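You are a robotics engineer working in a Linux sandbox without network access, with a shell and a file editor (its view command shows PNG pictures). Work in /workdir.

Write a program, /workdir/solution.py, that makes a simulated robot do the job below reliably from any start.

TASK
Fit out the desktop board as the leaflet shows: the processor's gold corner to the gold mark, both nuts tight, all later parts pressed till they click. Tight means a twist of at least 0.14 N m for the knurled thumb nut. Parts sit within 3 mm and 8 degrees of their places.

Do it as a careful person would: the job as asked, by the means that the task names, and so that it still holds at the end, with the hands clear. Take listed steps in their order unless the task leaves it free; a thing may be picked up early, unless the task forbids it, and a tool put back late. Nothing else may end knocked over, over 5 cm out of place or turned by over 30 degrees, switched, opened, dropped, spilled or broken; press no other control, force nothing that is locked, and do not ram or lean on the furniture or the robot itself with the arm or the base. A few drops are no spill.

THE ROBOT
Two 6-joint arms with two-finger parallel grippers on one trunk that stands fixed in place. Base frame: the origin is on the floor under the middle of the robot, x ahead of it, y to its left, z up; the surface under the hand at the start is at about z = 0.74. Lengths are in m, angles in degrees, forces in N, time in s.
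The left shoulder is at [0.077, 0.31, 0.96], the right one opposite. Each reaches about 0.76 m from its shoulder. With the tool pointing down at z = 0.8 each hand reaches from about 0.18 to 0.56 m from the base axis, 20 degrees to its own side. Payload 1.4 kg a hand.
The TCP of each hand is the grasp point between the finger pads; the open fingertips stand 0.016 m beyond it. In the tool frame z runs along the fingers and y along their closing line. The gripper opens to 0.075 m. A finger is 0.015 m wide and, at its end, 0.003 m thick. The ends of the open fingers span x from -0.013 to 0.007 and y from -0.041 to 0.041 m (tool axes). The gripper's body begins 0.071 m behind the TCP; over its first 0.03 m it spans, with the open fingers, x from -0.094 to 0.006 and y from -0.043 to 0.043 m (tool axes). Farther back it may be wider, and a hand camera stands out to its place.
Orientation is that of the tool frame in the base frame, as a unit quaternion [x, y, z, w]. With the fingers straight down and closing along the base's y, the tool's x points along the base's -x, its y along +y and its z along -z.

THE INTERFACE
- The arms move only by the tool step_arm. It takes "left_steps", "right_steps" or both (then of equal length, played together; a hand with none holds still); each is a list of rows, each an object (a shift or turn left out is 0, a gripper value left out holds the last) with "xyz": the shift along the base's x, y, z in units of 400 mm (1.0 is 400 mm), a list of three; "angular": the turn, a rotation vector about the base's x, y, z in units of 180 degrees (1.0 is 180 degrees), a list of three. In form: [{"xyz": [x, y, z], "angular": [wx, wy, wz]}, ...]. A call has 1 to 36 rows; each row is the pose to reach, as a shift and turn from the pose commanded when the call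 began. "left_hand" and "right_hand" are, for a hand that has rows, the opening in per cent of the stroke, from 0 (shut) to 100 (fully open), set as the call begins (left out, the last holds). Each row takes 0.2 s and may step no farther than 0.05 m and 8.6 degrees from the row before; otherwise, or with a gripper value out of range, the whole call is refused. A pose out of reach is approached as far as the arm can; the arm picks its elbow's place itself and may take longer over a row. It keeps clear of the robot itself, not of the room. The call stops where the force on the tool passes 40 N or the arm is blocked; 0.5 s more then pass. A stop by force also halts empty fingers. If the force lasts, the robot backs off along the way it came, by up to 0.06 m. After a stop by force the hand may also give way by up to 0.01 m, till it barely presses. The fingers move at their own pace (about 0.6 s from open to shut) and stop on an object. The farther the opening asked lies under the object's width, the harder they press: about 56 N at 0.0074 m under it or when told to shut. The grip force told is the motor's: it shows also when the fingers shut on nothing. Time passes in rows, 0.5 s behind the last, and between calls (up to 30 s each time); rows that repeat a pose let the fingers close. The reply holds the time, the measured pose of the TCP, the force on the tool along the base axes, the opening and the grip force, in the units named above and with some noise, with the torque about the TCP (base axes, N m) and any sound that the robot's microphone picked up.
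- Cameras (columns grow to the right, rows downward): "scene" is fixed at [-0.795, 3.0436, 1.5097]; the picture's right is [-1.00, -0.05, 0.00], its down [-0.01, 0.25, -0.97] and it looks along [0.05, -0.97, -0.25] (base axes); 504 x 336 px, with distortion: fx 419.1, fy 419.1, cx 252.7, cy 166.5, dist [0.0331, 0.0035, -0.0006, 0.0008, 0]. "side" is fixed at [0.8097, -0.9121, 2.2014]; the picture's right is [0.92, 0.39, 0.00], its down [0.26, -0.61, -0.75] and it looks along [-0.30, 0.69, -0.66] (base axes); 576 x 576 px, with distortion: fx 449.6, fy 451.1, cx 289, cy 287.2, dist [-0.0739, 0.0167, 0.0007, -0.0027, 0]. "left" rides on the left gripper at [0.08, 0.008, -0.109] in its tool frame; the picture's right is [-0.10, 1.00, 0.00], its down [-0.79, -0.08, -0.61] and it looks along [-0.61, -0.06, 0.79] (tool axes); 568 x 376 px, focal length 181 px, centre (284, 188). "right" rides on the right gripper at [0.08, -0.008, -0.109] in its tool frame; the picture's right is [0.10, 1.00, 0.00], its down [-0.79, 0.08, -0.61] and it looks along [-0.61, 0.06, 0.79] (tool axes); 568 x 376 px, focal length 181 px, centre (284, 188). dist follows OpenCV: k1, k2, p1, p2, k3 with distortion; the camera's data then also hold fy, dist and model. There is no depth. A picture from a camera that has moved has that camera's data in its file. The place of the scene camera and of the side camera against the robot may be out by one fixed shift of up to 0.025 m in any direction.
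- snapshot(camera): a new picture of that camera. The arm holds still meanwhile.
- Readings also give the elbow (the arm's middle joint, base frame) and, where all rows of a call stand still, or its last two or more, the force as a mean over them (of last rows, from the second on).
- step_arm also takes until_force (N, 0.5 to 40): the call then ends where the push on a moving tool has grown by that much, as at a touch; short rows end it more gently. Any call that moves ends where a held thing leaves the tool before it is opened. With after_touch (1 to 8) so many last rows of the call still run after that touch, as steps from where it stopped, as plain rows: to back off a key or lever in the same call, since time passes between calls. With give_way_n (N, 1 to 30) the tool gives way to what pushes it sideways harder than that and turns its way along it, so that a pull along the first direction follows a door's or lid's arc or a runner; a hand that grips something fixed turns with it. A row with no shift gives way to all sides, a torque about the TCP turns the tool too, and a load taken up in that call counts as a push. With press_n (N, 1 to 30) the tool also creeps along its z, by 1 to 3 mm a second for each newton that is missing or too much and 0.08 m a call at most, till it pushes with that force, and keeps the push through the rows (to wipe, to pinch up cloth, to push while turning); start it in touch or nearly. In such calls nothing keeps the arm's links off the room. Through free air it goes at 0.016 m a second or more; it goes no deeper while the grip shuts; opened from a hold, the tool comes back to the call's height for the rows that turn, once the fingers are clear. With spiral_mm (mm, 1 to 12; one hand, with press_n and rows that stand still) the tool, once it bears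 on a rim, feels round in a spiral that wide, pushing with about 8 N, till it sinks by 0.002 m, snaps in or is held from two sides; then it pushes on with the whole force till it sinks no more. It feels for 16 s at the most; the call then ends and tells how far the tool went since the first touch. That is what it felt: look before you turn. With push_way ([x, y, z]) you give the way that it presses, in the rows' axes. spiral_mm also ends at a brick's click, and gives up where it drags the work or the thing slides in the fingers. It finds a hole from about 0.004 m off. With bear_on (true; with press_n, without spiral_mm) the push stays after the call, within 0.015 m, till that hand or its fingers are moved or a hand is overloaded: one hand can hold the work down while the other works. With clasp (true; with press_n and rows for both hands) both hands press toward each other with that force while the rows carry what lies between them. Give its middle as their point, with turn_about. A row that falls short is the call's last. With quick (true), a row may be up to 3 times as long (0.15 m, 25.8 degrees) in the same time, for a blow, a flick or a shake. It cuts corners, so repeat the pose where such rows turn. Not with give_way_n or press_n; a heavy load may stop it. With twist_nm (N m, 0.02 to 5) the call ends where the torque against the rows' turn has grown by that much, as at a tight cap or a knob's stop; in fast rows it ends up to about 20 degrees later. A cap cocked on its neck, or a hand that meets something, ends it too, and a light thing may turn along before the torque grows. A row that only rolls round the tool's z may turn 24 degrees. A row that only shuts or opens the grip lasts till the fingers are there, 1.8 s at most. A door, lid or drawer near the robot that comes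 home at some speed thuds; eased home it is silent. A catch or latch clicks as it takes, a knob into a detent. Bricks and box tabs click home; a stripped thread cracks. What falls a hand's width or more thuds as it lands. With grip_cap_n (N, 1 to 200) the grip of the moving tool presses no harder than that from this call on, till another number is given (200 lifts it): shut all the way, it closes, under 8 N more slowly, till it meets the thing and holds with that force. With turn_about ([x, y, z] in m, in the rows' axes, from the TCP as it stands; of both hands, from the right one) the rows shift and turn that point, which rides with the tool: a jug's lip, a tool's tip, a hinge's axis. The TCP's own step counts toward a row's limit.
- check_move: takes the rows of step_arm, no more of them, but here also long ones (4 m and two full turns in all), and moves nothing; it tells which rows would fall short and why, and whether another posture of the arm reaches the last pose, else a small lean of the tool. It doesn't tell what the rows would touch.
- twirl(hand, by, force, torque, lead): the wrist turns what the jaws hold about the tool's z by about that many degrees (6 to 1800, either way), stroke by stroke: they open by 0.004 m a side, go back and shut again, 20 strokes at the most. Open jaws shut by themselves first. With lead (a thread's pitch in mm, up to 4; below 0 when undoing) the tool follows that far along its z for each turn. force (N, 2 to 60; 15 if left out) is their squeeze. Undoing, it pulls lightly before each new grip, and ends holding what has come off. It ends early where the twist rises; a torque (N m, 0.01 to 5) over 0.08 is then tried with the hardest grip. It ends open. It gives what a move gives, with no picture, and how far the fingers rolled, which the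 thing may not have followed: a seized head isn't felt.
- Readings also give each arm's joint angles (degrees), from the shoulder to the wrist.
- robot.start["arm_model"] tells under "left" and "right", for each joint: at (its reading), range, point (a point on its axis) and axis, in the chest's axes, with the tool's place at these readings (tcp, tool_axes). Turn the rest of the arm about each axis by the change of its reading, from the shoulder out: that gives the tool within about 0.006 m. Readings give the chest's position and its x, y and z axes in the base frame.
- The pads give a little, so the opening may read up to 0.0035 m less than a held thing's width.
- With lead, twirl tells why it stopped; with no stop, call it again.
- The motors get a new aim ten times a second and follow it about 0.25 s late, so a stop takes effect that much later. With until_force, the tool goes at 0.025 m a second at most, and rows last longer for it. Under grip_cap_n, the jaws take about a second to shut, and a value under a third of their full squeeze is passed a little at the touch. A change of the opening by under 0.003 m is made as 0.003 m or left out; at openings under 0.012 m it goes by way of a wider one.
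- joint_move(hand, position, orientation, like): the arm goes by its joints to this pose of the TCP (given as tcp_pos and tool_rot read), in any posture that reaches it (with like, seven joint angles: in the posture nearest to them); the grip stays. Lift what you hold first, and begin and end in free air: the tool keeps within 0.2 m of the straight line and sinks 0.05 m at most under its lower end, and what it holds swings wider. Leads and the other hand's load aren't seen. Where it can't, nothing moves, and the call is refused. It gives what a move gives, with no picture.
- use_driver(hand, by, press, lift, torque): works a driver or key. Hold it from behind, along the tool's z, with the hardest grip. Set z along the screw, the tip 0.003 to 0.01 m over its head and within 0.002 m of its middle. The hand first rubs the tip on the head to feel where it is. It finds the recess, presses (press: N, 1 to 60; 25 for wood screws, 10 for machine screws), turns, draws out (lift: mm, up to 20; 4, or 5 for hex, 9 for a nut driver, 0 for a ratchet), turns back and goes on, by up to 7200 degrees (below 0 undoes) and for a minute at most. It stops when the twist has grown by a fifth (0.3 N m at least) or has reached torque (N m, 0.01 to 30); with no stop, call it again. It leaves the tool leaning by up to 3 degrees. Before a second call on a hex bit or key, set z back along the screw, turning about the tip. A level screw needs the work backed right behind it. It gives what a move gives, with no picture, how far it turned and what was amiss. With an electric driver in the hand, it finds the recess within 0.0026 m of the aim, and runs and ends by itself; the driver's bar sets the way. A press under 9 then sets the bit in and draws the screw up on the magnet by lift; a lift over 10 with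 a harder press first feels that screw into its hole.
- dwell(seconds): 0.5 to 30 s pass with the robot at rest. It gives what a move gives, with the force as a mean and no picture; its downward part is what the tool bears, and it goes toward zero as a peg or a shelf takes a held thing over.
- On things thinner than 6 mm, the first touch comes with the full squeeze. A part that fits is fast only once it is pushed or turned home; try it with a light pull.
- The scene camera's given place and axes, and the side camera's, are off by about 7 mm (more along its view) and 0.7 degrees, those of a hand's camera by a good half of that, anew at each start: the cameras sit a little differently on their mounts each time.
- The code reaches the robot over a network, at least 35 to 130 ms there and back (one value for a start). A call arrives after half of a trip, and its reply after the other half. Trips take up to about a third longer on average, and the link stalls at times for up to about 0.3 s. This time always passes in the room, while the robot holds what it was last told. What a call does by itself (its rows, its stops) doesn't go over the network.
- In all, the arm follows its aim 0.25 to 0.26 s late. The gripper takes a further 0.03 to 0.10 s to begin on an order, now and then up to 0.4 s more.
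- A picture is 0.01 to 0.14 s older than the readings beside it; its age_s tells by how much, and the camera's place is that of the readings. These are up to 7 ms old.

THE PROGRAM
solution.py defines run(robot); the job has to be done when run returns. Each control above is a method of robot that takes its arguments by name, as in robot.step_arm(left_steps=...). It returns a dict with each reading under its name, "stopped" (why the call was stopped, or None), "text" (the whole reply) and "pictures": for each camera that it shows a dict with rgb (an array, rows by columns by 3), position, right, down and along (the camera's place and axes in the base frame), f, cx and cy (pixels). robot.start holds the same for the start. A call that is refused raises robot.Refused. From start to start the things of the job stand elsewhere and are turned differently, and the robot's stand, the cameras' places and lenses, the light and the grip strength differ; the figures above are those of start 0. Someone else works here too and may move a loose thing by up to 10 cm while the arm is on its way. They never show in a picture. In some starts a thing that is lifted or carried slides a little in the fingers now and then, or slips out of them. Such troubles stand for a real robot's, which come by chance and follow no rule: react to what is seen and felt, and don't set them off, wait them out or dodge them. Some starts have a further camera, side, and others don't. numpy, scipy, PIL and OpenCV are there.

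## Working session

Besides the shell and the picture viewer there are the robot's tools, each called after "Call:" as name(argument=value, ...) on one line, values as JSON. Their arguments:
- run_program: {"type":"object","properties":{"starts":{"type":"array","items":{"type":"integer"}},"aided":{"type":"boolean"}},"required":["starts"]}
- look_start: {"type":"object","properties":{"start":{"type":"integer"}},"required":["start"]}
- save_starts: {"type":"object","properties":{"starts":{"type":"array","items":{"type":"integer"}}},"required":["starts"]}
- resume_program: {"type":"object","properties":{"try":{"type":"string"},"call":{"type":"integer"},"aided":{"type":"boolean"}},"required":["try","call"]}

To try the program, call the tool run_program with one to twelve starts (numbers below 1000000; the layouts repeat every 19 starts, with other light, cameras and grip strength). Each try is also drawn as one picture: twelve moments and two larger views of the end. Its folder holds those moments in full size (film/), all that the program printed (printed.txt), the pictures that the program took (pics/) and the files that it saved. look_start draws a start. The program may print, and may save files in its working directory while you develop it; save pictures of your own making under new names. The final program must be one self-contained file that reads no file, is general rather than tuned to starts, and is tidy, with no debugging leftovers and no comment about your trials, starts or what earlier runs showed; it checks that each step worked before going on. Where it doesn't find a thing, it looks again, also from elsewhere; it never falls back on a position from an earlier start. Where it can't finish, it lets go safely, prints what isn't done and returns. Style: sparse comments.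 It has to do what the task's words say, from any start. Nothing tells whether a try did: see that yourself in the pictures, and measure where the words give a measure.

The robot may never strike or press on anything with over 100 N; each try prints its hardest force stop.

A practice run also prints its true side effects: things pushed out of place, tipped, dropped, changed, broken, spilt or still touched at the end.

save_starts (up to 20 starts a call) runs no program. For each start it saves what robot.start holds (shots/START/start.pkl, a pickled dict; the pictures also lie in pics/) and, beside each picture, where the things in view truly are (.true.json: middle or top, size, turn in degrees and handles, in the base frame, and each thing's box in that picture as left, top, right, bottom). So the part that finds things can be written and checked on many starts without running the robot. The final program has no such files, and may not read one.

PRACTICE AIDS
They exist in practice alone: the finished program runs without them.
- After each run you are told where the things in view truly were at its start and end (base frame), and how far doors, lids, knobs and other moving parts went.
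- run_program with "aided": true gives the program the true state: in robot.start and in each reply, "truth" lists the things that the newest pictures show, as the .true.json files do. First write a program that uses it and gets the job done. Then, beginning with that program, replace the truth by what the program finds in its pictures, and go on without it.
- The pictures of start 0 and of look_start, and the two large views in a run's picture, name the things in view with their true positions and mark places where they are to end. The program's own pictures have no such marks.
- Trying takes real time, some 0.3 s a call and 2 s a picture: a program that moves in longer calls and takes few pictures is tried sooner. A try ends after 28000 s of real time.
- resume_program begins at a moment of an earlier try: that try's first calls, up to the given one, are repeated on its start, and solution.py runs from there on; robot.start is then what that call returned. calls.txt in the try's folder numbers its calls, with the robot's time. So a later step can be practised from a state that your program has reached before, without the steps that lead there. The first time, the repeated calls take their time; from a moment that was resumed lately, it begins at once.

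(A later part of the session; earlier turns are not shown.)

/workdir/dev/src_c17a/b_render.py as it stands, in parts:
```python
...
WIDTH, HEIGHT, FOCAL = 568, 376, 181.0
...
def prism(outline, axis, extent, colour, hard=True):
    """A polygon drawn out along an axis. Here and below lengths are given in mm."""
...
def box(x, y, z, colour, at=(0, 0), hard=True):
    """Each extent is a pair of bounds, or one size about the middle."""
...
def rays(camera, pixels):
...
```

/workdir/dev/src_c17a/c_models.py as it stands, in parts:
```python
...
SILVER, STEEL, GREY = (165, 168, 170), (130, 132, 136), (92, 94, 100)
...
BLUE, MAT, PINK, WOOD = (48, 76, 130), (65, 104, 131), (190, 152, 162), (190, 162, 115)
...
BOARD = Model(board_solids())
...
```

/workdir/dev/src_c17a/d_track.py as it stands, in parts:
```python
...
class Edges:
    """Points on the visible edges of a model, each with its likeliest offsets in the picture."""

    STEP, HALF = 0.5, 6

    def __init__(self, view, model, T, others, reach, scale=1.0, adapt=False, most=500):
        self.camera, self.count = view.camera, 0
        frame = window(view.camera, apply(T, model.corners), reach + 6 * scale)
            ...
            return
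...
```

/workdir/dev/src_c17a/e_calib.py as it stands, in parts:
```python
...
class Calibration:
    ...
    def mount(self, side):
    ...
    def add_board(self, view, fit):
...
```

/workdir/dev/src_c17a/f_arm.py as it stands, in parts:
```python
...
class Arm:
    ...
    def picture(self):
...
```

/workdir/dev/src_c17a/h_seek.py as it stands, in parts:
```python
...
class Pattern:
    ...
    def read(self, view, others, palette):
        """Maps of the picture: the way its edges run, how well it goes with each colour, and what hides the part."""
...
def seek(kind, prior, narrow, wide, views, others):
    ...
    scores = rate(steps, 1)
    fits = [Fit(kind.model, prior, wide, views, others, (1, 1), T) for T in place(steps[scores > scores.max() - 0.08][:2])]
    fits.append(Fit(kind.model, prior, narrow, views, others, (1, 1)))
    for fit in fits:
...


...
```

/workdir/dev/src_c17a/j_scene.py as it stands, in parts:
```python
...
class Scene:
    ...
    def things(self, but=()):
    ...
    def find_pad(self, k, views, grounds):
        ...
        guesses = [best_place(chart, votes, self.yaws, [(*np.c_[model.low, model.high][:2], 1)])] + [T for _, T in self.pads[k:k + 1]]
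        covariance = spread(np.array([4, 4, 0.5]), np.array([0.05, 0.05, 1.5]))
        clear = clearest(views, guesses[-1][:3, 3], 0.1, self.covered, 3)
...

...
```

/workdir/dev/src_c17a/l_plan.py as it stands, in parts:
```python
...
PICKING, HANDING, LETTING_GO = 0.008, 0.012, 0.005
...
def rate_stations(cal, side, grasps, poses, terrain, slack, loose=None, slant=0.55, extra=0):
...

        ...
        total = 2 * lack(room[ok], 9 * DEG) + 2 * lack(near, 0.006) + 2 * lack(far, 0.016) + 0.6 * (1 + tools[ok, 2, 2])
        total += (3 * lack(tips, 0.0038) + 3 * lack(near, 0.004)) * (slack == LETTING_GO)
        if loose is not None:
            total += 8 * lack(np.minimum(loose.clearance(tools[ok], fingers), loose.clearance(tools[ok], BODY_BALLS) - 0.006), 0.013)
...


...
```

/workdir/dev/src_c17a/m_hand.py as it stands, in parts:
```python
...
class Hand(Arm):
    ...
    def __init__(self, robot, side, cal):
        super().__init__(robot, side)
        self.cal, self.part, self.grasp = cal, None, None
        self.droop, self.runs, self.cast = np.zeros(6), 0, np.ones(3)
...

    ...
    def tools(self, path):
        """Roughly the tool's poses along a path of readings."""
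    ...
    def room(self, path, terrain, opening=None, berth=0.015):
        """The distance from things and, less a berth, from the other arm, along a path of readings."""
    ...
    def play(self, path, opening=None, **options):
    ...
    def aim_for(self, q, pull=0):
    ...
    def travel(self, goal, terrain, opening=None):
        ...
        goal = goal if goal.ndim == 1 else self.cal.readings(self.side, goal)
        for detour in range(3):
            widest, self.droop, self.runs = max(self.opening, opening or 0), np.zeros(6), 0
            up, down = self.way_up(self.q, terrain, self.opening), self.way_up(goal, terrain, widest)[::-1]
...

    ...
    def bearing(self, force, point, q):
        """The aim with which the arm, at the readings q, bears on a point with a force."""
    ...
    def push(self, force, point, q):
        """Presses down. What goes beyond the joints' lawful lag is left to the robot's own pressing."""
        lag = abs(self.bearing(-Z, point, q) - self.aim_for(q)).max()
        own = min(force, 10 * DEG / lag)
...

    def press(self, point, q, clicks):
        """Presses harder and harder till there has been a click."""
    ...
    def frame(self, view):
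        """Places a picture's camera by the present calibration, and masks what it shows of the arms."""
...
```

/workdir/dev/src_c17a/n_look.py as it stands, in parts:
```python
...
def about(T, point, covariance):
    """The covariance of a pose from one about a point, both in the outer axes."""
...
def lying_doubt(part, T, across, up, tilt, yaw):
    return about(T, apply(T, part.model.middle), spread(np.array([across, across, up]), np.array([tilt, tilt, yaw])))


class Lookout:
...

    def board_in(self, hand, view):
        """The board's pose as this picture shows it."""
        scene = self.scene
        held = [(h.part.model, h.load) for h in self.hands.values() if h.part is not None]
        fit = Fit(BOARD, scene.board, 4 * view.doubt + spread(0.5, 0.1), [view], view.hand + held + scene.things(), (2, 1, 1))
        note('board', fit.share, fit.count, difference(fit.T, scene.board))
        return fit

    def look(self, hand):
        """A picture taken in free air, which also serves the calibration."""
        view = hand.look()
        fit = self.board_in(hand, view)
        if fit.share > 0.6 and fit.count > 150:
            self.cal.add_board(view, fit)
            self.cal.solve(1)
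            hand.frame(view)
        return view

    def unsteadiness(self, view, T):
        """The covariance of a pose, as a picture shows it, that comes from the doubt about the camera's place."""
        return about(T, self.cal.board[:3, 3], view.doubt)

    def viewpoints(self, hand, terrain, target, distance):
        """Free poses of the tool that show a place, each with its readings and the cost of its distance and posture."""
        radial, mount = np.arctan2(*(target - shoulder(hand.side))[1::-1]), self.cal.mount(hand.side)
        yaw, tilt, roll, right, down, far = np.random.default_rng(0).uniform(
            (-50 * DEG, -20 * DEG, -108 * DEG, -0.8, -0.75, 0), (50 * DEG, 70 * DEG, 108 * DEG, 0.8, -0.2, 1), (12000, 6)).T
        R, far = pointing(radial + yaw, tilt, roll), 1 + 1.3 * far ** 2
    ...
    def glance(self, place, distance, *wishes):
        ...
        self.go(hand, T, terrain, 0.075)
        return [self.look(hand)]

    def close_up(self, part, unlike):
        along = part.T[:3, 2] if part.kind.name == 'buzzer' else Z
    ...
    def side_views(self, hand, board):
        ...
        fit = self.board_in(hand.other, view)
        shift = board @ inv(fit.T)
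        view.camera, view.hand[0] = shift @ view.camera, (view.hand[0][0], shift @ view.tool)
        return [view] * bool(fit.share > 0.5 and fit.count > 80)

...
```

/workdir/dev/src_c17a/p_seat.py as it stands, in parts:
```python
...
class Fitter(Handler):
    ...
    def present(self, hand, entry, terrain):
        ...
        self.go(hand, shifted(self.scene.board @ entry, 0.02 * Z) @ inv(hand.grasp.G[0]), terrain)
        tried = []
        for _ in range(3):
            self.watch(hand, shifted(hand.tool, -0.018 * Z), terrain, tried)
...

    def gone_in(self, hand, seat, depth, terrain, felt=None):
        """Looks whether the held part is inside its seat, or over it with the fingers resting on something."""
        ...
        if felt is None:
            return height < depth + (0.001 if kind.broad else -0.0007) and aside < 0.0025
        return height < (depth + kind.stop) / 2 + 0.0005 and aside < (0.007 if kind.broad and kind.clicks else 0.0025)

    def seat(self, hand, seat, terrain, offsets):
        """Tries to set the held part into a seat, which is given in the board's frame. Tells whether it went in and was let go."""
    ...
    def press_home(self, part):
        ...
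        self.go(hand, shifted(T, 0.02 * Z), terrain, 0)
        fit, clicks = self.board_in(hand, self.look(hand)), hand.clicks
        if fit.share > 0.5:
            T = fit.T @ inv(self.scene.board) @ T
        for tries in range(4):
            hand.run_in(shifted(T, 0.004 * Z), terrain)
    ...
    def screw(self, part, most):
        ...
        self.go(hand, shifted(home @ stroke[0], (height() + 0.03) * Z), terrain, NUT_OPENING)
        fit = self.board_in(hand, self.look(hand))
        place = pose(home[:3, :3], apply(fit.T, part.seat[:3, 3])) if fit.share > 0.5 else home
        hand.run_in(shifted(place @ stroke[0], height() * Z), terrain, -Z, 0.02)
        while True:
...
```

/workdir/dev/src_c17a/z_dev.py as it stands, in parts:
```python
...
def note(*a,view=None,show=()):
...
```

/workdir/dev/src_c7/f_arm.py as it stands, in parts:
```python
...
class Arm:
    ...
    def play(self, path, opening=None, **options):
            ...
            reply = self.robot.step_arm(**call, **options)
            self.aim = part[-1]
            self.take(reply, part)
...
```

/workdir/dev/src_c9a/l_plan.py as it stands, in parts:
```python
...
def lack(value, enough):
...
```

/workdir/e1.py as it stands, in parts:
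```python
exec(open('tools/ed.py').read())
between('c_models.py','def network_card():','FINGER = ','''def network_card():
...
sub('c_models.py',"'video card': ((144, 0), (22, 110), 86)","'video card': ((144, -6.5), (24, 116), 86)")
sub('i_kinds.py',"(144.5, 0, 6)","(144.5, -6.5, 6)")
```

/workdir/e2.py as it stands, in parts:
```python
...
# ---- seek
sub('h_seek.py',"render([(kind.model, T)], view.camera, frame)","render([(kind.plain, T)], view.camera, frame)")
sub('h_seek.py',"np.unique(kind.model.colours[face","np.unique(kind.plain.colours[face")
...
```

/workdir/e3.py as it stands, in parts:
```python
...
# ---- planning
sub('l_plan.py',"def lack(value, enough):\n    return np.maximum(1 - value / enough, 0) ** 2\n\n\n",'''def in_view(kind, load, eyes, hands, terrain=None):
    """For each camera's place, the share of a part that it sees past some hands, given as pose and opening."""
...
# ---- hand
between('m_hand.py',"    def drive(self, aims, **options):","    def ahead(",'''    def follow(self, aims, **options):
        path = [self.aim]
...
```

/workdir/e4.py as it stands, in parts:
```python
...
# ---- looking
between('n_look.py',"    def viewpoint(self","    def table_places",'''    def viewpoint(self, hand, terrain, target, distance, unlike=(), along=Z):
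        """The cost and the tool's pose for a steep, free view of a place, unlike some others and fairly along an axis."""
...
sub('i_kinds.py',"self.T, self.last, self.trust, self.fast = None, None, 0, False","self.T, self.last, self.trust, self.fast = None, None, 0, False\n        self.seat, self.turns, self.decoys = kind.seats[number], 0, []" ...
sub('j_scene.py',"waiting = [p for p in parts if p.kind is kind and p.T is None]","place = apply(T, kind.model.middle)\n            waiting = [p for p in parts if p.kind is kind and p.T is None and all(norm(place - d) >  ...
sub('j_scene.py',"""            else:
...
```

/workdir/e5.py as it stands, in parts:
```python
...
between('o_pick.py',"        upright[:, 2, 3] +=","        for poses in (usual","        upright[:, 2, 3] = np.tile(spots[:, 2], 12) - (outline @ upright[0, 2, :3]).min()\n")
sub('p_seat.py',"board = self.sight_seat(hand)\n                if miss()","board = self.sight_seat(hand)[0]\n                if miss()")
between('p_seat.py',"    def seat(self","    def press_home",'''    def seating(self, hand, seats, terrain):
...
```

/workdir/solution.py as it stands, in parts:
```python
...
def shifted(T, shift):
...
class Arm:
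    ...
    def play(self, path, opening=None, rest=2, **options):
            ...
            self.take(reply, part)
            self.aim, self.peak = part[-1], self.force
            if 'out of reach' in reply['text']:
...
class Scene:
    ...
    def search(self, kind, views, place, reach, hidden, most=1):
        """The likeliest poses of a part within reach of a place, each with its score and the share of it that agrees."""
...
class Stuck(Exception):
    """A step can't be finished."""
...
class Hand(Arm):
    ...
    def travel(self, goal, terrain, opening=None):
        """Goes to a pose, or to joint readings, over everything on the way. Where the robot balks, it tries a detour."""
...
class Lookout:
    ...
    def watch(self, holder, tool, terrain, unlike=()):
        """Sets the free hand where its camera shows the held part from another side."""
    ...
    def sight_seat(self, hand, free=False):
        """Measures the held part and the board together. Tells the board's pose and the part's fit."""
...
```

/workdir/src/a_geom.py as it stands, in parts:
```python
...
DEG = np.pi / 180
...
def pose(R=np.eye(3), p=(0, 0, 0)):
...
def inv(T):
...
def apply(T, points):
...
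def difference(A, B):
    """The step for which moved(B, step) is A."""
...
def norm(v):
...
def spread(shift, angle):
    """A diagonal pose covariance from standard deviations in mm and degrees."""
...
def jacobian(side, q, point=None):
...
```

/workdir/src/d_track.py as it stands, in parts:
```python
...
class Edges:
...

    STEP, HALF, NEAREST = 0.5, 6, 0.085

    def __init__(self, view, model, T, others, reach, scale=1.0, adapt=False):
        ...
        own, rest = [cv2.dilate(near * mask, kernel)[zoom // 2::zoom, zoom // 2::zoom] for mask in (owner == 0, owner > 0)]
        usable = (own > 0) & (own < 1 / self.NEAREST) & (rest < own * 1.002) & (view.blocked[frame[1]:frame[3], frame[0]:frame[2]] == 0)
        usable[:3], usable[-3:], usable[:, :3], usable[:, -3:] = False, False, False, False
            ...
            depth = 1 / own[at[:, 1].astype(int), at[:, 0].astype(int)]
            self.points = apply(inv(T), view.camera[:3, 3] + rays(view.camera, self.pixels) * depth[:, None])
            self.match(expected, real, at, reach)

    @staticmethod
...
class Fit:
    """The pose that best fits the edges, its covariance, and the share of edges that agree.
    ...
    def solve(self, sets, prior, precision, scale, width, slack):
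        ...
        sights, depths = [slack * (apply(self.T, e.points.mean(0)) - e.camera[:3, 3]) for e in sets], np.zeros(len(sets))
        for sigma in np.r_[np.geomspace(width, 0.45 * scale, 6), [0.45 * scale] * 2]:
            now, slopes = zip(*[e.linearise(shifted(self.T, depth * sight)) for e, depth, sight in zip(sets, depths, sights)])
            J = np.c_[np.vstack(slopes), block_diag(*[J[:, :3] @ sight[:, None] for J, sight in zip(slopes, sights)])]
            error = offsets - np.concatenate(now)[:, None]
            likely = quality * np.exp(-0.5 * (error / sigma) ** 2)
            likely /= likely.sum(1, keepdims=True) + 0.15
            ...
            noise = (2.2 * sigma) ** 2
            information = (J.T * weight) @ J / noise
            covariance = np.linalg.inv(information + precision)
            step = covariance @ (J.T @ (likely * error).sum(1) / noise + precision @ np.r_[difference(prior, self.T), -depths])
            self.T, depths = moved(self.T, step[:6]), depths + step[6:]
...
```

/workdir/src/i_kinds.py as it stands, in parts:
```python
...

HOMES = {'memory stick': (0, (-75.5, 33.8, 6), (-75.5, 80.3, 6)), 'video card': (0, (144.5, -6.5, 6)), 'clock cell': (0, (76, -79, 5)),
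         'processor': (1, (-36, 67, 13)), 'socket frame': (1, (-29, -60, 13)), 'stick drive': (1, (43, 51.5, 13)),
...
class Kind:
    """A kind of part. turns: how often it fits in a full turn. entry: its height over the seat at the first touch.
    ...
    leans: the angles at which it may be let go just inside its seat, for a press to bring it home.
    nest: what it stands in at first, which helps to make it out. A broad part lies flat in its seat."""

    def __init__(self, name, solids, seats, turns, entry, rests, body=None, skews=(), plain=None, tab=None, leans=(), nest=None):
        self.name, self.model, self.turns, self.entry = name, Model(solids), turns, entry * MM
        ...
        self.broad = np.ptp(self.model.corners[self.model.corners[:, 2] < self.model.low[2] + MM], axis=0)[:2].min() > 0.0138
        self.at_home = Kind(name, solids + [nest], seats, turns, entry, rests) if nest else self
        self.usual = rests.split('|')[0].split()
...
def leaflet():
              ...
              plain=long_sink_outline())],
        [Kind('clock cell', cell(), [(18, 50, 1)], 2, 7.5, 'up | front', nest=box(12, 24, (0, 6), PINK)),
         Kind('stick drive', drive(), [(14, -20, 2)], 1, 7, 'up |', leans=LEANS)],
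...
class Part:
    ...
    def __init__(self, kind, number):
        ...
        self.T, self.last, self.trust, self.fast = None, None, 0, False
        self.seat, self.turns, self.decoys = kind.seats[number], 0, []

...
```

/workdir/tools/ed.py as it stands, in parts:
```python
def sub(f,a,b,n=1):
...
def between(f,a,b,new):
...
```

```bash
cd /workdir; cat src/z_dev.py; cat x9.py x11.py; cat tools/dev.py; cat t109.py
```

```text
import pickle, time, os, traceback, resource
np.set_printoptions(precision=2, suppress=True, linewidth=170)
class Budget(BaseException): pass
BEGAN = time.time(); LIMIT = []; LOG = []; NOW = [0, 0]; SHOTS = []
class Spy:
    def __init__(s, robot, n=0): s._r, s.start, s.Refused, s.n = robot, robot.start, robot.Refused, n
    def __getattr__(s, name):
        def call(**kw):
            s.n += 1
            if LIMIT and s.n > LIMIT[0]: LIMIT.clear(); s.n -= 1; raise Budget()
            r = getattr(s._r, name)(**kw)
            if name == 'snapshot': TRUTH[:] = (lambda t: t['things'] if isinstance(t, dict) else t)(r.get('truth') or [])
            NOW[:] = s.n, r.get('t', NOW[1])
            t = ' | '.join(x for x in extra(r).split(' | ') if 'allow a turn' not in x and 'so far' not in x).replace('; the commanded pose is now the measured one','') if name != 'snapshot' else ''
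            if t: note('!!', t[:300])
            LOG.append((s.n, name, {k: v for k, v in kw.items() if 'steps' not in k}, {k: v for k, v in r.items() if k != 'pictures'}))
            return r
        return call
    def __reduce__(s): return (int, (s.n,))
def extra(r):
    return ' | '.join(l for l in r['text'].split('\n') if not re.match(r'(t:|chest|(left|right)[_ ](tcp_pos|tool_rot|ft_|grip_w|finger_f|joint|elbow|mean))', l))
def plain(o): return {k: v for k, v in o.__dict__.items()}
import sys,types
def _register():
    m=sys.modules['sol']=types.ModuleType('sol');m.__dict__.update(globals())
    for c in list(globals().values()):
        if isinstance(c,type) and c.__module__==__name__: c.__module__='sol'
        if isinstance(c,types.FunctionType) and c.__module__==__name__: c.__module__='sol'
def dump(o,name): _register();pickle.dump(o,open(name,'wb'))
class _Load(pickle.Unpickler):
    def find_class(s,m,n): return globals()[n] if m in('sol','__main__') and n in globals() else super().find_class(m,n)
def undump(name): _register();return _Load(open(name,'rb')).load()
def mmdeg(d): return np.r_[d[:3]*1e3,d[3:]/DEG]

def fmt(a):
    if isinstance(a,list) and a and isinstance(a[0],float): return ' '.join('%.1f'%x for x in a)+';'
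    if isinstance(a,(list,tuple)): return '('+' '.join(fmt(x) for x in a)+')'
    if isinstance(a,np.ndarray):
        if a.shape==(4,4): return 'at%s z%s y%s'%((a[:3,3]*1e3).round().astype(int),a[:3,2].round(2),a[:3,1].round(2))
        if a.shape==(6,) and a.dtype.kind=='i': return ''.join('+' if x>0 else '-' for x in a)
        if a.shape==(6,): return str(mmdeg(a).round(1))
        return str((a*1e3).round(1))+'mm' if a.dtype.kind=='f' and abs(a).max()<.09 else str(a.round(2))
    if isinstance(a,(float,np.floating)): return '%.1fmm'%(a*1e3) if 0<abs(a)<.09 else '%.2f'%a if abs(a)<20 else '%.0f'%a
    return str(a)
RUNS=[];TRUTH=[]
NAMES={'processor':'processor','socket frame':'frame','cooler':'finned','thumb nut':'nut','fan':'cooler fan','memory stick':'memory','start button':'start','security module':'secur'}
def err(part,T):
    th=TRUTH
    if not th: return ''
    m=apply(T,part.model.middle);th=[t for t in th if NAMES.get(part.kind.name,part.kind.name) in t['name']]
    if not th: return 'E?'
    t=min(th,key=lambda t:norm(m-t['centre']))
    return 'E(%.0f %.0f %.0f t%.0f/%.0f)'%(*(m-t['centre'])*1e3,np.arccos(np.clip(T[2,2],-1,1))/DEG,t['tilt'])
def note(*a,view=None,show=()):
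    if a[0]=='run': return RUNS.append(a[1:]+(NOW[0],))
    open('notes.txt','a').write('%d %.0fs '%tuple(NOW)+' '.join(fmt(x) for x in a)+'\n')
    if view is not None: SHOTS.append((NOW[0],a[0],dict(plain(view),hand=None,backdrop=None,strange=None,blocked=None,pixels=cv2.imencode('.jpg',view.pixels,[1,94,cv2.IMWRITE_JPEG_SAMPLING_FACTOR,cv2.IMWRITE_JPEG_SAMPLING_FACTOR_444])[1]),[([k.name for k in JOB[0].kinds if k.model is m],T) for m,T in show]))
JOB=[]
def save(job,name='state',logs=True):
    lib=job.library;job.library={};sc=job.scene
    if sc:
        for v in sc.views: v.backdrop=v.strange=None
        keep=sc.views,sc.floor;sc.floor=None
        if name!='after_survey': sc.views=[]
    dump(job,name+'.pkl');job.library=lib
    if sc: sc.views,sc.floor=keep
    if SHOTS or LOG: dump((SHOTS,LOG,RUNS),'log_%05d.pkl'%NOW[0]);SHOTS.clear();LOG.clear();RUNS.clear()
    note('saved',name,'cpu %.0f'%time.process_time(),'rss %d'%(resource.getrusage(0).ru_maxrss>>10))
def logs(run,a=0,b=99999):
    import glob
    out=[[],[],[]];first=0
    for f in sorted(glob.glob(glob.glob('/workdir/runs/%s*'%run)[0]+'/log_*.pkl')):
        last=int(f[-9:-4])
        if last>=a and first<=b:
            for o,x in zip(out,undump(f)): o+=x
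        first=last
    return out
def resume(robot,path):
    KINDS=leaflet();job=undump(path);spy=Spy(robot,job.hands['left'].robot);JOB[:]=[job]
    for h in job.hands.values(): h.robot=spy
    for k in job.kinds:
        new=[n for st in KINDS for n in st if n.name==k.name][0];k.__dict__.update(new.__dict__)
    for p in job.scene.parts: p.model=p.kind.model
    job.scene.floor=Terrain([(BOARD,job.scene.board)]+job.scene.pads)
    for h in job.hands.values(): h.__dict__.setdefault('adrift',False)
    return job
def begin(robot):
    job=Job(Spy(robot));JOB[:]=[job];return job
def shot(view,name): cv2.imwrite(name+'.png',view.pixels[::-1,::-1,::-1])

def guard(job,f):
    import traceback
    try: f()
    except Exception as e: note('EXC',traceback.format_exc()[-500:] if not isinstance(e,Stuck) else repr(e));print('EXC',repr(e)[:200],NOW)
    save(job)
def nth(job,name,k):
    kind=[q for q in job.kinds if q.name==name][0];return [p for p in job.scene.parts if p.kind is kind][k]

def whole(job,names=None,skip=(),budget=210,minutes=85):
    res=[]
    for step in job.steps:
        parts=[p for p in job.scene.parts if p.kind in step]
        for part in parts+parts[:1]*bool(step[0].stop):
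            kind=part.kind;k=[p for p in parts if p.kind is kind].index(part)
            if names and not any(kind.name.startswith(n) for n in names) and part.state!='seated':
                job.scene.walls.append((kind.model,job.scene.board@part.seat));continue
            if part.fast or kind.name in skip or time.time()>BEGAN+minutes*60: continue
            note('=====',kind.name,k);t=NOW[0];LIMIT[:]=[t+budget+(160 if kind.stop else 0)]
            try: job.fit_part(part)
            except (Exception,Budget) as e: note('EXC',traceback.format_exc()[-600:] if not isinstance(e,(Stuck,Budget)) else repr(e))
            LIMIT.clear();ok=part.fast or job.waits(part);res.append('%s:%d'%(kind.name[:4] if ok else kind.name[:4].upper(),NOW[0]-t))
            if not ok:
                note('FAILED',kind.name)
                for h in job.hands.values():
                    if h.part is not None:
                        try: h.glide(shifted(h.tool,.02*Z));job.lay_down(h)
                        except Exception as e:
                            note('DROPPED',repr(e))
                            if h.part is not None: h.part.lose(None);h.part=None
                            h.grip(.075)
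                if kind.name=='cooler': skip=skip+('thumb nut','fan')
                if kind.name=='thumb nut': skip=skip+('thumb nut',)
            save(job,'after_'+kind.name.replace(' ','_')+str(k or ''),False)
    job.withdraw();note('RESULT',' '.join(res));print(' '.join(res));save(job)
def run(robot):
    job=begin(robot)
    guard(job,lambda:(job.survey(),save(job,'after_survey'),whole(job)))
def run(robot):
    job=begin(robot)
    guard(job,lambda:(job.survey(),save(job,'after_survey'),whole(job,('proc','square','long','clock','stick','drive h'),budget=130)))
exec(open('/workdir/tools/base.py').read());exec(open('/workdir/src/z_dev.py').read())
def note(*a,view=None,show=()):
    if a[0]!='run': print(' '.join(fmt(x) for x in a))
class NoRobot:
    start=None;Refused=Exception
def job_of(run,name='state'): return resume(NoRobot(),glob.glob('runs/%s*'%run)[0]+'/%s.pkl'%name)
def put(hand,T,opening=None):
    hand.q=hand.aim=hand.cal.readings(hand.side,T)
    if opening is not None: hand.opening=opening
def synth(job,camera,extra=()):
    th=job.scene.around()+list(extra)
    for h in job.hands.values():
        th+=[(fingers(h.opening),h.tool),(palm(h.opening),h.tool)]+([(h.part.model,h.load)] if h.part else [])
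    th=[(m,T) for m,T in th if apply(inv(camera)@T,m.corners)[:,2].min()>0.003 or m is BOARD]
    c,f,n,o=render(th,camera,(0,0,568,376),1);c[0]=MAT
    return np.clip(c[f],0,255).astype(np.uint8)[::-1,::-1].copy()
def view_of(d):
    v=View.__new__(View);v.__dict__.update(d);v.pixels=cv2.imdecode(d['pixels'],1);v.blocked=np.zeros((HEIGHT,WIDTH),np.uint8)
    v.hand=[(fingers(v.opening),v.tool),(fingers(v.other[1]),v.other[0])];return v
exec(open('/workdir/tools/dev.py').read())
K={k.name:k for s in leaflet() for k in s};R=[]
for run,n,nm,d,show,board,things in undump('v/badboards.pkl'):
    v=view_of(d);v.blocked=outline_mask(v.camera,bodies_of([(palm(v.opening),v.tool)]),3);oth=v.hand+things+[(K[m[0]].model,T) for m,T in show];r=[]
    for near,cov,rounds in ((.001,4*v.doubt+spread(.5,.1),(2,1,1)),(.085,4*v.doubt+spread(.5,.1),(2,1,1)),(.085,4*v.doubt+spread(4,.4),(2,1,1)),(.085,4*v.doubt+spread(4,.4),(4,3,2,1,1))):
        Edges.NEAREST=near;f=Fit(BOARD,board,cov,[v],oth,rounds);r+=[f.share]
    R.append(r)
    if max(r[1:])<.52: print(run[:3],run[-2:],n,nm[:6],'h%d'%(v.camera[2,3]*1e3-754),np.round(r,2),int(f.count),fmt(difference(f.T,board)))
print(np.mean(R,0),(np.array(R)>.55).mean(0))
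```

```bash
cd /workdir; cat t99.py; grep -n "def cell" -A8 src/c_models.py; grep -n "FOAMS" -B1 -A6 src/c_models.py | head -60; sed -n 1,60p src/b_render.py
```

```text
exec(open('/workdir/tools/dev.py').read())
def note(*a,**k): pass
a=np.radians(np.linspace(-23.6,203.6,13))
def half(col): return [prism(np.c_[10.1*np.cos(a),10+10.1*np.sin(a)],0,3.2,col)]
mk=lambda s: Kind('clock cell',s,[(0,0,0)],2,7.5,'up |')
V={'nest':mk(cell()+[box(12,24,(0,6),PINK)]),'half':mk(half(SILVER)),'halfg':mk(half((150,162,162))),'full':mk(cell())}
R={k:[] for k in V};rng=np.random.default_rng(0)
for run in sorted(glob.glob('runs/041_*')):
    run=run[5:];job=job_of(run,'after_long_heat_sink1');part=nth(job,'clock cell',0);around=job.scene.around([part])
    S=[s for s in logs(run)[0] if s[1] in('examine','again') and s[3] and s[3][0][0] and s[3][0][0][0]=='clock cell' and norm(s[3][0][1][:3,3]-part.T[:3,3])<.009][:5]
    for c,name,d,show in S:
        v=view_of(d);T=part.T
        doubts=[lying_doubt(part,T,*x)+job.unsteadiness(v,T) for x in((3,0.7,0.5,1.5),(7,1,2,3))]
        for k,kind in V.items():
            f=seek(kind,T,*doubts,[v],lambda v:v.hand+around)
            T2=shifted(T,np.array([.025,.0,0]));g=seek(kind,T2,*doubts,[v],lambda v:v.hand+around)
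            R[k].append((f.look,f.share,f.sure,*(f.T[:3,3]-T[:3,3])*1e3,g.look,g.share,g.sure))
for k,r in R.items():
    r=np.array(r,float);print(k,len(r),'mean',r.mean(0),'sd',r.std(0)[3:6],'low',np.percentile(r[:,0]+r[:,1]/2,[0,10,25]),'false',np.percentile(r[:,6]+r[:,7]/2,[75,90,100]))
117:def cell():
118-    return [disc((0, 10), 20, 3.2, SILVER, axis=0, sides=20)]
119-
120-
121-def drive():
122-    return [box(22, 80, (0, 2), (40, 90, 55)), box(21, (35, 40), (0, 2.05), GOLD, hard=False),
123-            box(18.3, (-36.4, 32.2), (2, 3.5), (215, 215, 215)), box((5.4, 9.15), (-36.4, 32.2), (2, 3.53), (40, 80, 150), hard=False)]
124-
125-
57-
58:FOAMS = {'network card': ((3, -36), (38, 61), 27), 'wireless module': ((-61, -36), (17, 36), 23),
59-         'start button': ((-104, -74), (16, 28), 15), 'security module': ((-123, -18), (16, 28), 15),
60-         'clock cell': ((75, -80), (12, 24), 20), 'video card': ((144, -6.5), (24, 116), 86)}
61-
62-
63-def rack_solids():
64-    solids = [box(318, 212, (0, 5), PINK)] + [box(150, 20, (5, 11), PINK, (-75, y)) for y in (34, 80)]
65:    for at, size, length in FOAMS.values():
66-        solids += [box(*size, (5, 11), PINK, at), box(2.8, length, (5, 11.03), SLIT, at, False)]
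67-    return solids
68-
69-
70-RACK, PAD = Model(rack_solids()), Model([box(150, 212, (0, 5), PINK)])
71-TRUNK = [box(240, 900, (0, 1000), BLACK), box(360, 470, (0, 1050), BLACK)]

# ---------------------------------------------------------------- solids and their pictures

WIDTH, HEIGHT, FOCAL = 568, 376, 181.0
CENTRE = np.array([283.5, 187.5])


class Solid:
    """A convex body within planes. One that isn't hard is only a mark on another."""

    def __init__(self, normals, offsets, corners, colour, hard=True):
        self.normals, self.offsets, self.corners, self.colour, self.hard = normals, offsets, corners, colour, hard


def prism(outline, axis, extent, colour, hard=True):
    """A polygon drawn out along an axis. Here and below lengths are given in mm."""
    outline = np.array(outline, float) * MM
    i, j = (axis + 1) % 3, (axis + 2) % 3
    edges = np.roll(outline, -1, 0) - outline
    out = np.c_[edges[:, 1], -edges[:, 0]] / norm(edges)[:, None]
    out *= np.sign(out[0] @ (outline[0] - outline.mean(0)))
    low, high = sorted(np.array(span(extent)) * MM)
    normals, corners = np.zeros((len(out) + 2, 3)), np.zeros((2 * len(out), 3))
    normals[:-2, [i, j]], normals[-2:, axis] = out, (-1, 1)
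    corners[:, [i, j]], corners[:, axis] = np.tile(outline, (2, 1)), np.repeat([low, high], len(out))
    return Solid(normals, np.r_[(out * outline).sum(1), -low, high], corners, colour, hard)


def taper(first, last, colour, hard=True):
    """The body between two level rectangles, each given as x bounds, y bounds and z."""
    corners = np.array([[(x, y, z) for x, y in ((a, c), (b, c), (b, d), (a, d))] for (a, b), (c, d), z in (first, last)]) * MM
    normals = np.vstack([np.cross(np.roll(corners[0], -1, 0) - corners[0], corners[1] - corners[0]), Z, Z])
    points = np.vstack([corners[0], corners[:, 0]])
    normals *= (np.sign(((points - corners.mean((0, 1))) * normals).sum(1)) / norm(normals))[:, None]
    return Solid(normals, (normals * points).sum(1), corners.reshape(8, 3), colour, hard)


def span(extent):
    return (-extent / 2, extent / 2) if np.isscalar(extent) else tuple(extent)


def box(x, y, z, colour, at=(0, 0), hard=True):
    """Each extent is a pair of bounds, or one size about the middle."""
    (x0, x1), (y0, y1) = np.add(span(x), at[0]), np.add(span(y), at[1])
    return prism([(x0, y0), (x1, y0), (x1, y1), (x0, y1)], 2, z, colour, hard)


def disc(at, diameter, extent, colour, axis=2, hard=True, sides=12):
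    angles = (np.arange(sides) + 0.5) * 2 * np.pi / sides
    outline = np.add(at, 1.015 * diameter / 2 * np.c_[np.cos(angles), np.sin(angles)])
    return prism(outline, axis, extent, colour, hard)


class Model:
    def __init__(self, solids):
        self.solids = solids
        self.normals = np.vstack([s.normals for s in solids])
        self.offsets = np.concatenate([s.offsets for s in solids])
        self.colours = np.vstack([np.tile(s.colour, (len(s.offsets), 1)) for s in solids]).astype(np.float32)
        self.ends = np.cumsum([0] + [len(s.offsets) for s in solids])
```

```bash
cd /workdir; cp -r src dev/src_c18a; cat > /tmp/e.py <<'EOF'
exec(open('tools/ed.py').read())
sub('d_track.py','STEP, HALF, NEAREST = 0.5, 6, 0.085','STEP, HALF = 0.5, 6')
sub('d_track.py',"(own > 0) & (own < 1 / self.NEAREST) & ","(own > 0) & ")
sub('d_track.py',"""            self.points = apply(inv(T), view.camera[:3, 3] + rays(view.camera, self.pixels) * depth[:, None])
            self.match""","""            self.points = apply(inv(T), view.camera[:3, 3] + rays(view.camera, self.pixels) * depth[:, None])
            self.blur = 0.0003 * FOCAL / depth
            self.match""")
sub('d_track.py',"""        for sigma in np.r_[np.geomspace(width, 0.45 * scale, 6), [0.45 * scale] * 2]:
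""","""        least = np.concatenate([e.blur for e in sets])
        for sigma in np.maximum(np.r_[np.geomspace(width, 0.45 * scale, 6), [0.45 * scale] * 2][:, None], least):
""")
sub('d_track.py',"(error / sigma) ** 2","(error / sigma[:, None]) ** 2")
sub('d_track.py',"(J.T * weight) @ J / noise","(J.T * (weight / noise)) @ J")
sub('d_track.py',"J.T @ (likely * error).sum(1) / noise +","J.T @ ((likely * error).sum(1) / noise) +")
sub('h_seek.py',"(1, 1), T) for T","(1, 1), T, 0.015) for T")
sub('h_seek.py',"narrow, views, others, (1, 1)))","narrow, views, others, (1, 1), None, 0.015))")
sub('c_models.py',"((75, -80), (12, 24), 20)","((78.4, -81.8), (12, 24), 20)")
sub('c_models.py',"""def drive():""","""def cell_top():
    angles = np.radians(np.linspace(-23.6, 203.6, 13))
    return [prism(np.c_[10.1 * np.cos(angles), 10 + 10.1 * np.sin(angles)], 0, 3.2, SILVER)]


def drive():""")
sub('i_kinds.py',"(76, -79, 5)","(78.4, -81.8, 5)")
sub('i_kinds.py',", 13))",", 12.7))",0)
sub('i_kinds.py',"nest: what it stands in at first, which helps to make it out.","shown: what can be seen of it in its foam.")
sub('i_kinds.py',"leans=(), nest=None","leans=(), shown=None")
sub('i_kinds.py',"Kind(name, solids + [nest], seats, turns, entry, rests) if nest else self","Kind(name, shown, seats, turns, entry, rests) if shown else self")
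sub('i_kinds.py',"nest=box(12, 24, (0, 6), PINK)","shown=cell_top()")
sub('j_scene.py',"np.array([4, 4, 0.5])","np.array([4, 4, 0.05])")
sub('n_look.py',"""yaw):
    return about(""","""yaw):
    if part.sight is not part.kind:
        tilt, yaw = 0.2, 0.8
    return about(""")
between('m_hand.py','        lag = abs(self.bearing','    def press(','''        lag = self.bearing(-Z, point, q) - self.aim_for(q)
        way = jacobian(self.side, q)[:3] @ lag
        own = min(force, 9 * DEG / abs(lag).max(), 0.135 / norm(way))
        reply = self.drive(np.linspace(self.aim, self.bearing(-own * Z, point, q), 4)[1:])
        if own < force and not reply['stopped']:
            self.play([self.aim] * 6, press_n=min(force + 3, 30), push_way=list(way / norm(way)))

''')
sub('m_hand.py',"self.cal, self.part, self.grasp = cal, None, None","self.cal, self.part, self.grasp, self.board = cal, None, None, None")
sub('m_hand.py',"""        for detour in range(3):
            widest,""","""        self.board = None
        for detour in range(3):
            widest,""")
between('n_look.py','    def board_in(','    def unsteadiness','''    def board_in(self, hand, view):
        """Fits the board to a picture. The hand keeps the last pose that it made out from its present place."""
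        scene, held = self.scene, [(h.part.model, h.load) for h in self.hands.values() if h.part is not None]
        start, fits = scene.board if hand.board is None else hand.board, []
        shift = start @ inv(scene.board)
        others = view.hand + held + [(model, shift @ T) for model, T in scene.things()]
        for doubt, rounds in ((spread(1, 0.1), (2, 1, 1)), (spread(4, 0.4), (4, 3, 2, 1, 1))):
            if not fits or fits[0].share < 0.58:
                fits.append(Fit(BOARD, scene.board, 4 * view.doubt + doubt, [view], others, rounds, start))
        fit = max(fits, key=lambda f: f.share + 0.03 * (f is fits[0]))
        hand.board = fit.T if fit.share > 0.33 and fit.count > 40 else start
        note('board', fit.share, fit.count, difference(fit.T, scene.board), len(fits))
        return fit

    def look(self, hand):
        """A picture taken in free air, which also serves the calibration."""
        view = hand.look()
        fit = self.board_in(hand, view)
        if fit.share > 0.6 and fit.count > 150:
            relative = inv(view.camera) @ fit.T
            self.cal.add_board(view, fit)
            self.cal.solve(1)
            hand.frame(view)
            hand.board = view.camera @ relative
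        return view

''')
sub('n_look.py',"""        shift = board @ inv(fit.T)
        view.camera,""","""        shift = board @ inv(hand.other.board)
        view.camera,""")
sub('n_look.py',"fit.share > 0.5 and fit.count > 80","fit.share > 0.45 and fit.count > 80")
sub('n_look.py',"""        fit = self.board_in(hand, view)
        board = fit.T if fit.share > 0.5 else scene.board
        seated""","""        if not free:
            self.board_in(hand, view)
        board = hand.board
        seated""")
sub('p_seat.py',"""            fit = self.board_in(hand, view)
            board = fit.T if fit.share > 0.5 else scene.board
            shift = board @""","""            self.board_in(hand, view)
            board = hand.board
            shift = board @""")
sub('p_seat.py',"""        fit, clicks = self.board_in(hand, self.look(hand)), hand.clicks
        if fit.share > 0.5:
            T = fit.T @ inv(self.scene.board) @ T
""","""        self.look(hand)
        T, clicks = hand.board @ inv(self.scene.board) @ T, hand.clicks
""")
sub('p_seat.py',"""        fit = self.board_in(hand, self.look(hand))
        place = pose(home[:3, :3], apply(fit.T, part.seat[:3, 3])) if fit.share > 0.5 else home
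""","""        self.look(hand)
        place = pose(home[:3, :3], apply(hand.board, part.seat[:3, 3]))
""")
sub('l_plan.py',"""        total += (3 * lack(tips, 0.0038) + 3 * lack(near, 0.004)) * (slack == LETTING_GO)
""","""        total += 6 * lack(room[ok], 3.5 * DEG)
        if slack == LETTING_GO:
            eye = (tools[ok] @ cal.mount(side))[:, 2, 3] - poses[at[ok], 2, 3]
            total += 3 * lack(tips, 0.0038) + 3 * lack(near, 0.004) + 3 * lack(eye, 0.09)
""")
sub('z_dev.py',"h.__dict__.setdefault('adrift',False)","h.__dict__.setdefault('adrift',False);h.__dict__.setdefault('board',None)")
EOF
python3 /tmp/e.py; sed -n 1,158p src/e_calib.py | grep -v '^\s*$' | sed -n 1,120p; grep -h "saved state" runs/041_*/notes.txt
```

```text
# ---------------------------------------------------------------- calibration of the arms
def carry(offset):
    """Maps a step about one point to the same motion about a point offset from it."""
    A = np.broadcast_to(np.eye(6), offset.shape[:-1] + (6, 6)).copy()
    A[..., :3, 3:] = np.cross(offset[..., None, :], np.eye(3))
    return A
class Calibration:
    """Joint errors, the arms' bases, the camera mounts and the board's pose, fitted to all sightings so far.
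    A joint's error is an offset plus terms in its load, its backlash and its angle."""
    JOINT_MEAN = DEG * np.ravel([[0.03, 0.73, -0.51, -0.3, 0, -0.4], [0, 0.01, 0.18, 0.22, -0.08, -0.03],
                                 [-0.07, -0.06, -0.01, 0.03, -0.06, 0.03], [0.53, -0.04, 0.1, 0.27, -0.76, -0.12],
                                 [-1.14, -0.72, 0.22, -0.29, 0.36, 0], [1.83, 1.33, 0.32, 0.12, 0.87, -0.07]])
    JOINT_SD = DEG * np.ravel([[0.15, 0.2, 0.15, 0.2, 0.2, 0.2], [0.01, 0.01, 0.015, 0.05, 0.1, 0.2], [0.025] * 6,
                               [0.1] * 6, [0.12] * 6, [0.15] * 6])
    # Each row is one cause of error, with its share in the six offsets (degrees) and in the base's place (mm).
    CAUSES = np.array([[0.06, -0.06, 0.24, 2.2, 0, 0, 9.9, -0.8, -0.7], [-0.43, -0.12, 0.06, 0, 1.5, 0, 0, -1.2, 0],
                       [0, 0, 0.04, 0, 0, 2.2, 0.25, -1, 0.3], [0, 0, 0.3, 0, 0, 0, 1.6, 0, 0.4]])
    BASE_MEAN, BASE_SD = np.array([[0.4, 0.8, 1], [0.7, 1, 0.9]]) * MM
    MOUNT_SD = np.r_[0.003, 0.003, 0.007, np.full(3, 0.3 * DEG)]
    BOARD_SD = np.r_[0.1, 0.1, 0.002, 0.05 * DEG, 0.05 * DEG, 8 * DEG]
    JITTER = DEG * np.array([0.08, 0.03, 0.04, 0.08, 0.08, 0.07])
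    SIZE = len(JOINT_SD) + 9
    def __init__(self, mounts):
        self.nominal = dict(mounts, board=pose(p=(0.54, -0.05, BOARD_Z)))
        self.covariance = np.diag(np.r_[np.tile(np.r_[self.JOINT_SD, self.BASE_SD, self.MOUNT_SD], 2), self.BOARD_SD] ** 2)
        for side in SIDE:
            joints, base, _ = self.columns(side)
            causes = np.zeros((len(self.CAUSES), len(self.covariance)))
            causes[:, joints][:, :6], causes[:, base] = self.CAUSES[:, :6] * DEG, self.CAUSES[:, 6:] * MM
            self.covariance += causes.T @ causes
        self.precision = np.linalg.inv(self.covariance)
        self.x = self.prior = np.r_[np.tile(np.r_[self.JOINT_MEAN, self.BASE_MEAN, np.zeros(6)], 2), np.zeros(6)]
        self.sightings = {side: [] for side in SIDE}
        self.fingers = {side: [] for side in SIDE}
    def columns(self, side):
        end = self.SIZE * (1 + (side == 'right'))
        return slice(end - self.SIZE, end - 9), slice(end - 9, end - 6), slice(end - 6, end)
    @staticmethod
    def terms(side, q, lag):
        swing = q - (0, 0.7, 0, 0.3, 0, 0)
        waves = np.sin(swing), 1 - np.cos(swing), np.sin(2 * swing) - 2 * np.sin(swing)
        return np.hstack([np.diag(t) for t in (np.ones(6), weight_torque(side, q), lag, *waves)])
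    @property
    def board(self):
        return moved(self.nominal['board'], self.x[-6:])
    def base(self, side):
        return self.x[self.columns(side)[1]]
    def mount(self, side):
        return self.nominal[side] @ moved(np.eye(4), self.x[self.columns(side)[2]])
    def error(self, side, q, lag=np.zeros(6)):
        return self.terms(side, q, lag) @ self.x[self.columns(side)[0]]
    def tool(self, side, q, lag=np.zeros(6)):
        """Where the tool truly is at these readings."""
        return shifted(fk(side, q + self.error(side, q, lag)), self.base(side))
    def reach(self, side, T):
        """Roughly the readings at which the tool has these poses, and the room to their limits."""
        error = self.error(side, DEG * np.array([0, 45, -20, 40, 0, 0]))
        q, room = ik(side, shifted(T, -self.base(side)), error)
        return q - error, room
    def readings(self, side, T, lag=np.zeros(6)):
        true = q = ik(side, shifted(T, -self.base(side)))[0]
        for _ in range(3):
            q = true - self.error(side, q, lag)
        return q
    def camera_model(self, side, q, terms):
        """Cameras, and how the board's apparent pose depends on the unknowns and on the joints."""
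        joints, base, mount = self.columns(side)
        tools, origins, axes = chain(side, q + terms @ self.x[joints])
        cameras, centre = shifted(tools, self.x[base]) @ self.mount(side), self.board[:3, 3]
        by_joint = np.concatenate([np.cross(axes, centre - self.x[base] - origins), axes], 2).transpose(0, 2, 1)
        axes = np.zeros((len(q), 6, 6))
        axes[:, :3, :3] = axes[:, 3:, 3:] = cameras[:, :3, :3]
        J = np.zeros((len(q), 6, len(self.x)))
        J[..., joints], J[..., mount] = by_joint @ terms, carry(centre - cameras[:, :3, 3]) @ axes
        J[:, :3, base], J[..., -6:] = np.eye(3), -np.eye(6)
        return cameras, J, (by_joint * self.JITTER ** 2) @ by_joint.transpose(0, 2, 1)
    def predict(self, view):
        """Places the view's camera, and tells how uncertain the board's pose is in it."""
        terms = self.terms(view.side, view.q, view.lag)
        cameras, J, jitter = self.camera_model(view.side, view.q[None], terms[None])
        view.camera, view.tool = cameras[0], cameras[0] @ inv(self.mount(view.side))
        return J[0] @ self.covariance @ J[0].T + jitter[0] + spread(0.2, 0.02)
    def add_board(self, view, fit):
        noise = np.linalg.inv(fit.information + np.linalg.inv(spread(30, 20))) + spread(0.15, 0.03)
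        self.sightings[view.side].append((view.q, self.terms(view.side, view.q, view.lag), inv(view.camera) @ fit.T, noise))
    def add_fingers(self, side, seen, information):
        self.fingers[side].append((seen, information))
    def solve(self, rounds=2):
        for _ in range(rounds):
            H, g = self.precision.copy(), self.precision @ (self.x - self.prior)
            for side in SIDE:
                if self.sightings[side]:
                    q, terms, seen, noise = [np.array(a) for a in zip(*self.sightings[side])]
                    cameras, J, jitter = self.camera_model(side, q, terms)
                    boards, board = cameras @ seen, self.board
                    r = np.c_[boards[:, :3, 3] - board[:3, 3], rotvec(boards[:, :3, :3] @ board[:3, :3].T)]
                    W = np.linalg.inv(noise + jitter)
                    if len(r) > 5:
                        W /= 1 + np.einsum('ni,nij,nj->n', r, W, r)[:, None, None] / 20
                    H += np.einsum('nia,nib->ab', J, W @ J)
                    g += np.einsum('nia,nij,nj->a', J, W, r)
                mount, columns = self.mount(side), self.columns(side)[2]
                J = carry(-mount[:3, 3]) @ np.kron(np.eye(2), mount[:3, :3])
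                for seen, W in self.fingers[side]:
                    H[columns, columns] += J.T @ W @ J
                    g[columns] += J.T @ W @ difference(mount @ seen, np.eye(4))
            self.covariance = np.linalg.inv(H)
            self.x = self.x - self.covariance @ g
def ground_map(view, z, corner, size, pitch):
    """The picture as seen from above on the level z, with x along the rows and y down the columns."""
    x, y = np.meshgrid(*[c + np.arange(n) * pitch for c, n in zip(corner, size)])
    points = np.stack([x, y, np.full_like(x, z)], -1)
    pixels = project(view.camera, points)
    seen = ((points - view.camera[:3, 3]) @ view.camera[:3, 2] > 0.01) & (pixels > 0).all(-1)
    seen &= (pixels < (WIDTH - 1, HEIGHT - 1)).all(-1) & (sample(view.blocked, pixels) == 0)
    return sample(view.crop((0, 0, WIDTH, HEIGHT)), pixels), seen
def search_board(view):
    """Rough poses of the board in a picture, the likeliest first."""
    pitch, corner, half = 0.003, np.array([0.25, -0.42]), 50
    image, seen = ground_map(view, BOARD_Z, corner, (210, 250), pitch)
694 1411s saved state cpu 172 rss 591
694 1411s saved state cpu 172 rss 591
499 967s saved state cpu 130 rss 368
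499 967s saved state cpu 130 rss 368
691 1464s saved state cpu 199 rss 529
691 1464s saved state cpu 199 rss 529
607 1236s saved state cpu 158 rss 584
607 1236s saved state cpu 158 rss 584
684 1423s saved state cpu 200 rss 613
684 1423s saved state cpu 200 rss 613
458 833s saved state cpu 116 rss 324
458 833s saved state cpu 116 rss 324
453 1002s saved state cpu 143 rss 543
453 1002s saved state cpu 143 rss 543
553 1064s saved state cpu 143 rss 569
553 1064s saved state cpu 143 rss 569
460 919s saved state cpu 113 rss 328
460 919s saved state cpu 113 rss 328
640 1498s saved state cpu 198 rss 537
640 1498s saved state cpu 198 rss 537
454 1016s saved state cpu 155 rss 374
454 1016s saved state cpu 155 rss 374
559 1090s saved state cpu 136 rss 341
559 1090s saved state cpu 136 rss 341
```

```bash
cd /workdir; cat > /tmp/e.py <<'EOF'
exec(open('tools/ed.py').read())
between('p_seat.py','        tried = []\n        for _ in range(3):','    def gone_in','''        places, scores = [], []
        for tries in range(4):
            if tries < 3:
                self.watch(hand, shifted(hand.tool, -0.018 * Z), terrain, places)
            else:
                hand.other.travel(places[np.argmax(scores)], terrain)
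            board, fit = self.sight_seat(hand, True)
            places.append(hand.other.tool)
            scores.append(fit.look + fit.share / 2)
            if not self.watching or scores[-1] > 0.72 - 0.05 * tries or tries == 2 and np.argmax(scores) == 2:
                break
        if scores[-1] < 0.5:
            raise Stuck('the %s cannot be made out in the fingers' % hand.part.kind.name)
        return board

''')
sub('p_seat.py',"""            return height < depth + (0.001 if kind.broad else -0.0007) and aside < 0.0025
        return height < (depth + kind.stop) / 2 + 0.0005 and""","""            hand.part.presses += 1
            return height < depth + min(0.0006 * hand.part.presses - 0.0026, 0.0005) and aside < 0.0025
        return height < max((depth + kind.stop) / 2 + 0.0005, 0.0036 * kind.clicks) and""")
sub('i_kinds.py',"self.seat, self.turns, self.decoys = kind.seats[number], 0, []","self.seat, self.turns, self.presses, self.decoys = kind.seats[number], 0, 0, []")
sub('z_dev.py',"for p in job.scene.parts: p.model=p.kind.model","for p in job.scene.parts: p.model=p.kind.model;p.__dict__.setdefault('presses',0)")
EOF
python3 /tmp/e.py
cat > final.py <<'EOF'
"""Builds the clean solution from src."""
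import ast,glob,re,sys
src=''.join(open(f).read() for f in sorted(glob.glob('/workdir/src/[a-y]_*.py')))
src=src.replace("self.aim, self.peak = part[-1], self.force","self.aim = part[-1]")
tree=ast.parse(src);kill=set()
isnote=lambda n:isinstance(n,ast.Expr) and isinstance(n.value,ast.Call) and getattr(n.value.func,'id','')=='note'
for n in ast.walk(tree):
    if isnote(n) or isinstance(n,ast.For) and all(map(isnote,n.body)): kill|=set(range(n.lineno-1,n.end_lineno))
out='\n'.join(l for k,l in enumerate(src.split('\n')) if k not in kill)
out=re.sub(r'\n+(# -{20,} .*)\n+',r'\n\n\n\1\n\n',out).rstrip()+'\n'
ast.parse(out);assert not re.search(r'\bnote\(|traceback|\.peak\b|\berr\(',out)
open(sys.argv[1] if len(sys.argv)>1 else '/workdir/solution.py','w').write(out);print(out.count('\n'),'lines')
EOF
python3 final.py /tmp/s.py; python3 -m pyflakes /tmp/s.py 2>&1 | head; cat t86.py; cat tools/off.py; ls runs | tail -3; du -sh runs; df -h . | tail -1
```

```text
3029 lines
python3.13: No module named pyflakes
exec(open('/workdir/tools/off.py').read())
def note(*a,**k): pass
names=sys.argv[2].split(',') if len(sys.argv)>2 else None
for s in eval(sys.argv[1]):
    job=layout(s);job.grasps=grasps_cached;out=[]
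    for part in job.scene.parts:
        if not names or part.kind.name.startswith(tuple(names)):
            pl=job.planner(part);e=min(x.min() for x in pl.ends.values());res=[]
            b=Planner.best
            def best(s_,st):
                r=b(s_,st);res.append(r);raise Done
            Planner.best=best
            try: part.T is None or job.pick(part,pl)
            except Done: pass
            Planner.best=b
            out.append('%s %.0f/%s'%(part.kind.name[:4],e,'?' if not res else '%.0f'%res[0].cost+'h'*(res[0].taker is not None)))
        part.T=job.scene.board@part.seat;part.state='seated'
    print(s,(job.scene.board[:2,3]*1e3).round().astype(int),' '.join(out),flush=True)
print('rss',resource.getrusage(0).ru_maxrss>>10)
exec(open('/workdir/tools/dev.py').read())
def layout(s):
    f='data/job%d.pkl'%s
    if not os.path.exists(f):
        job=job_of('037_start39','after_processor');cal,V=data(s);job.cal=cal
        job.steps=leaflet();job.kinds=[k for st in job.steps for k in st]
        for h in job.hands.values(): h.cal=cal;h.q=h.aim=h.parking;h.part=None
        job.scene=Scene(cal.board,job.kinds,V);job.scene.find([p for p in job.scene.parts if p.state=='loose'],V)
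        job.scene.floor=None;job.scene.views=[];job.library={};dump(job,f)
    return resume(NoRobot(),f)
class Done(Exception): pass
GR={}
def grasps_cached(kind):
    if kind.name not in GR: GR[kind.name]=grasps_of(kind)
    g=GR[kind.name];return Grasps(g.G,g.width,g.cost.copy(),g.play)
041_start70
041_start71
041_start73
4.5G	runs
/dev/vda        252G  6.5G   75G   9% /
```

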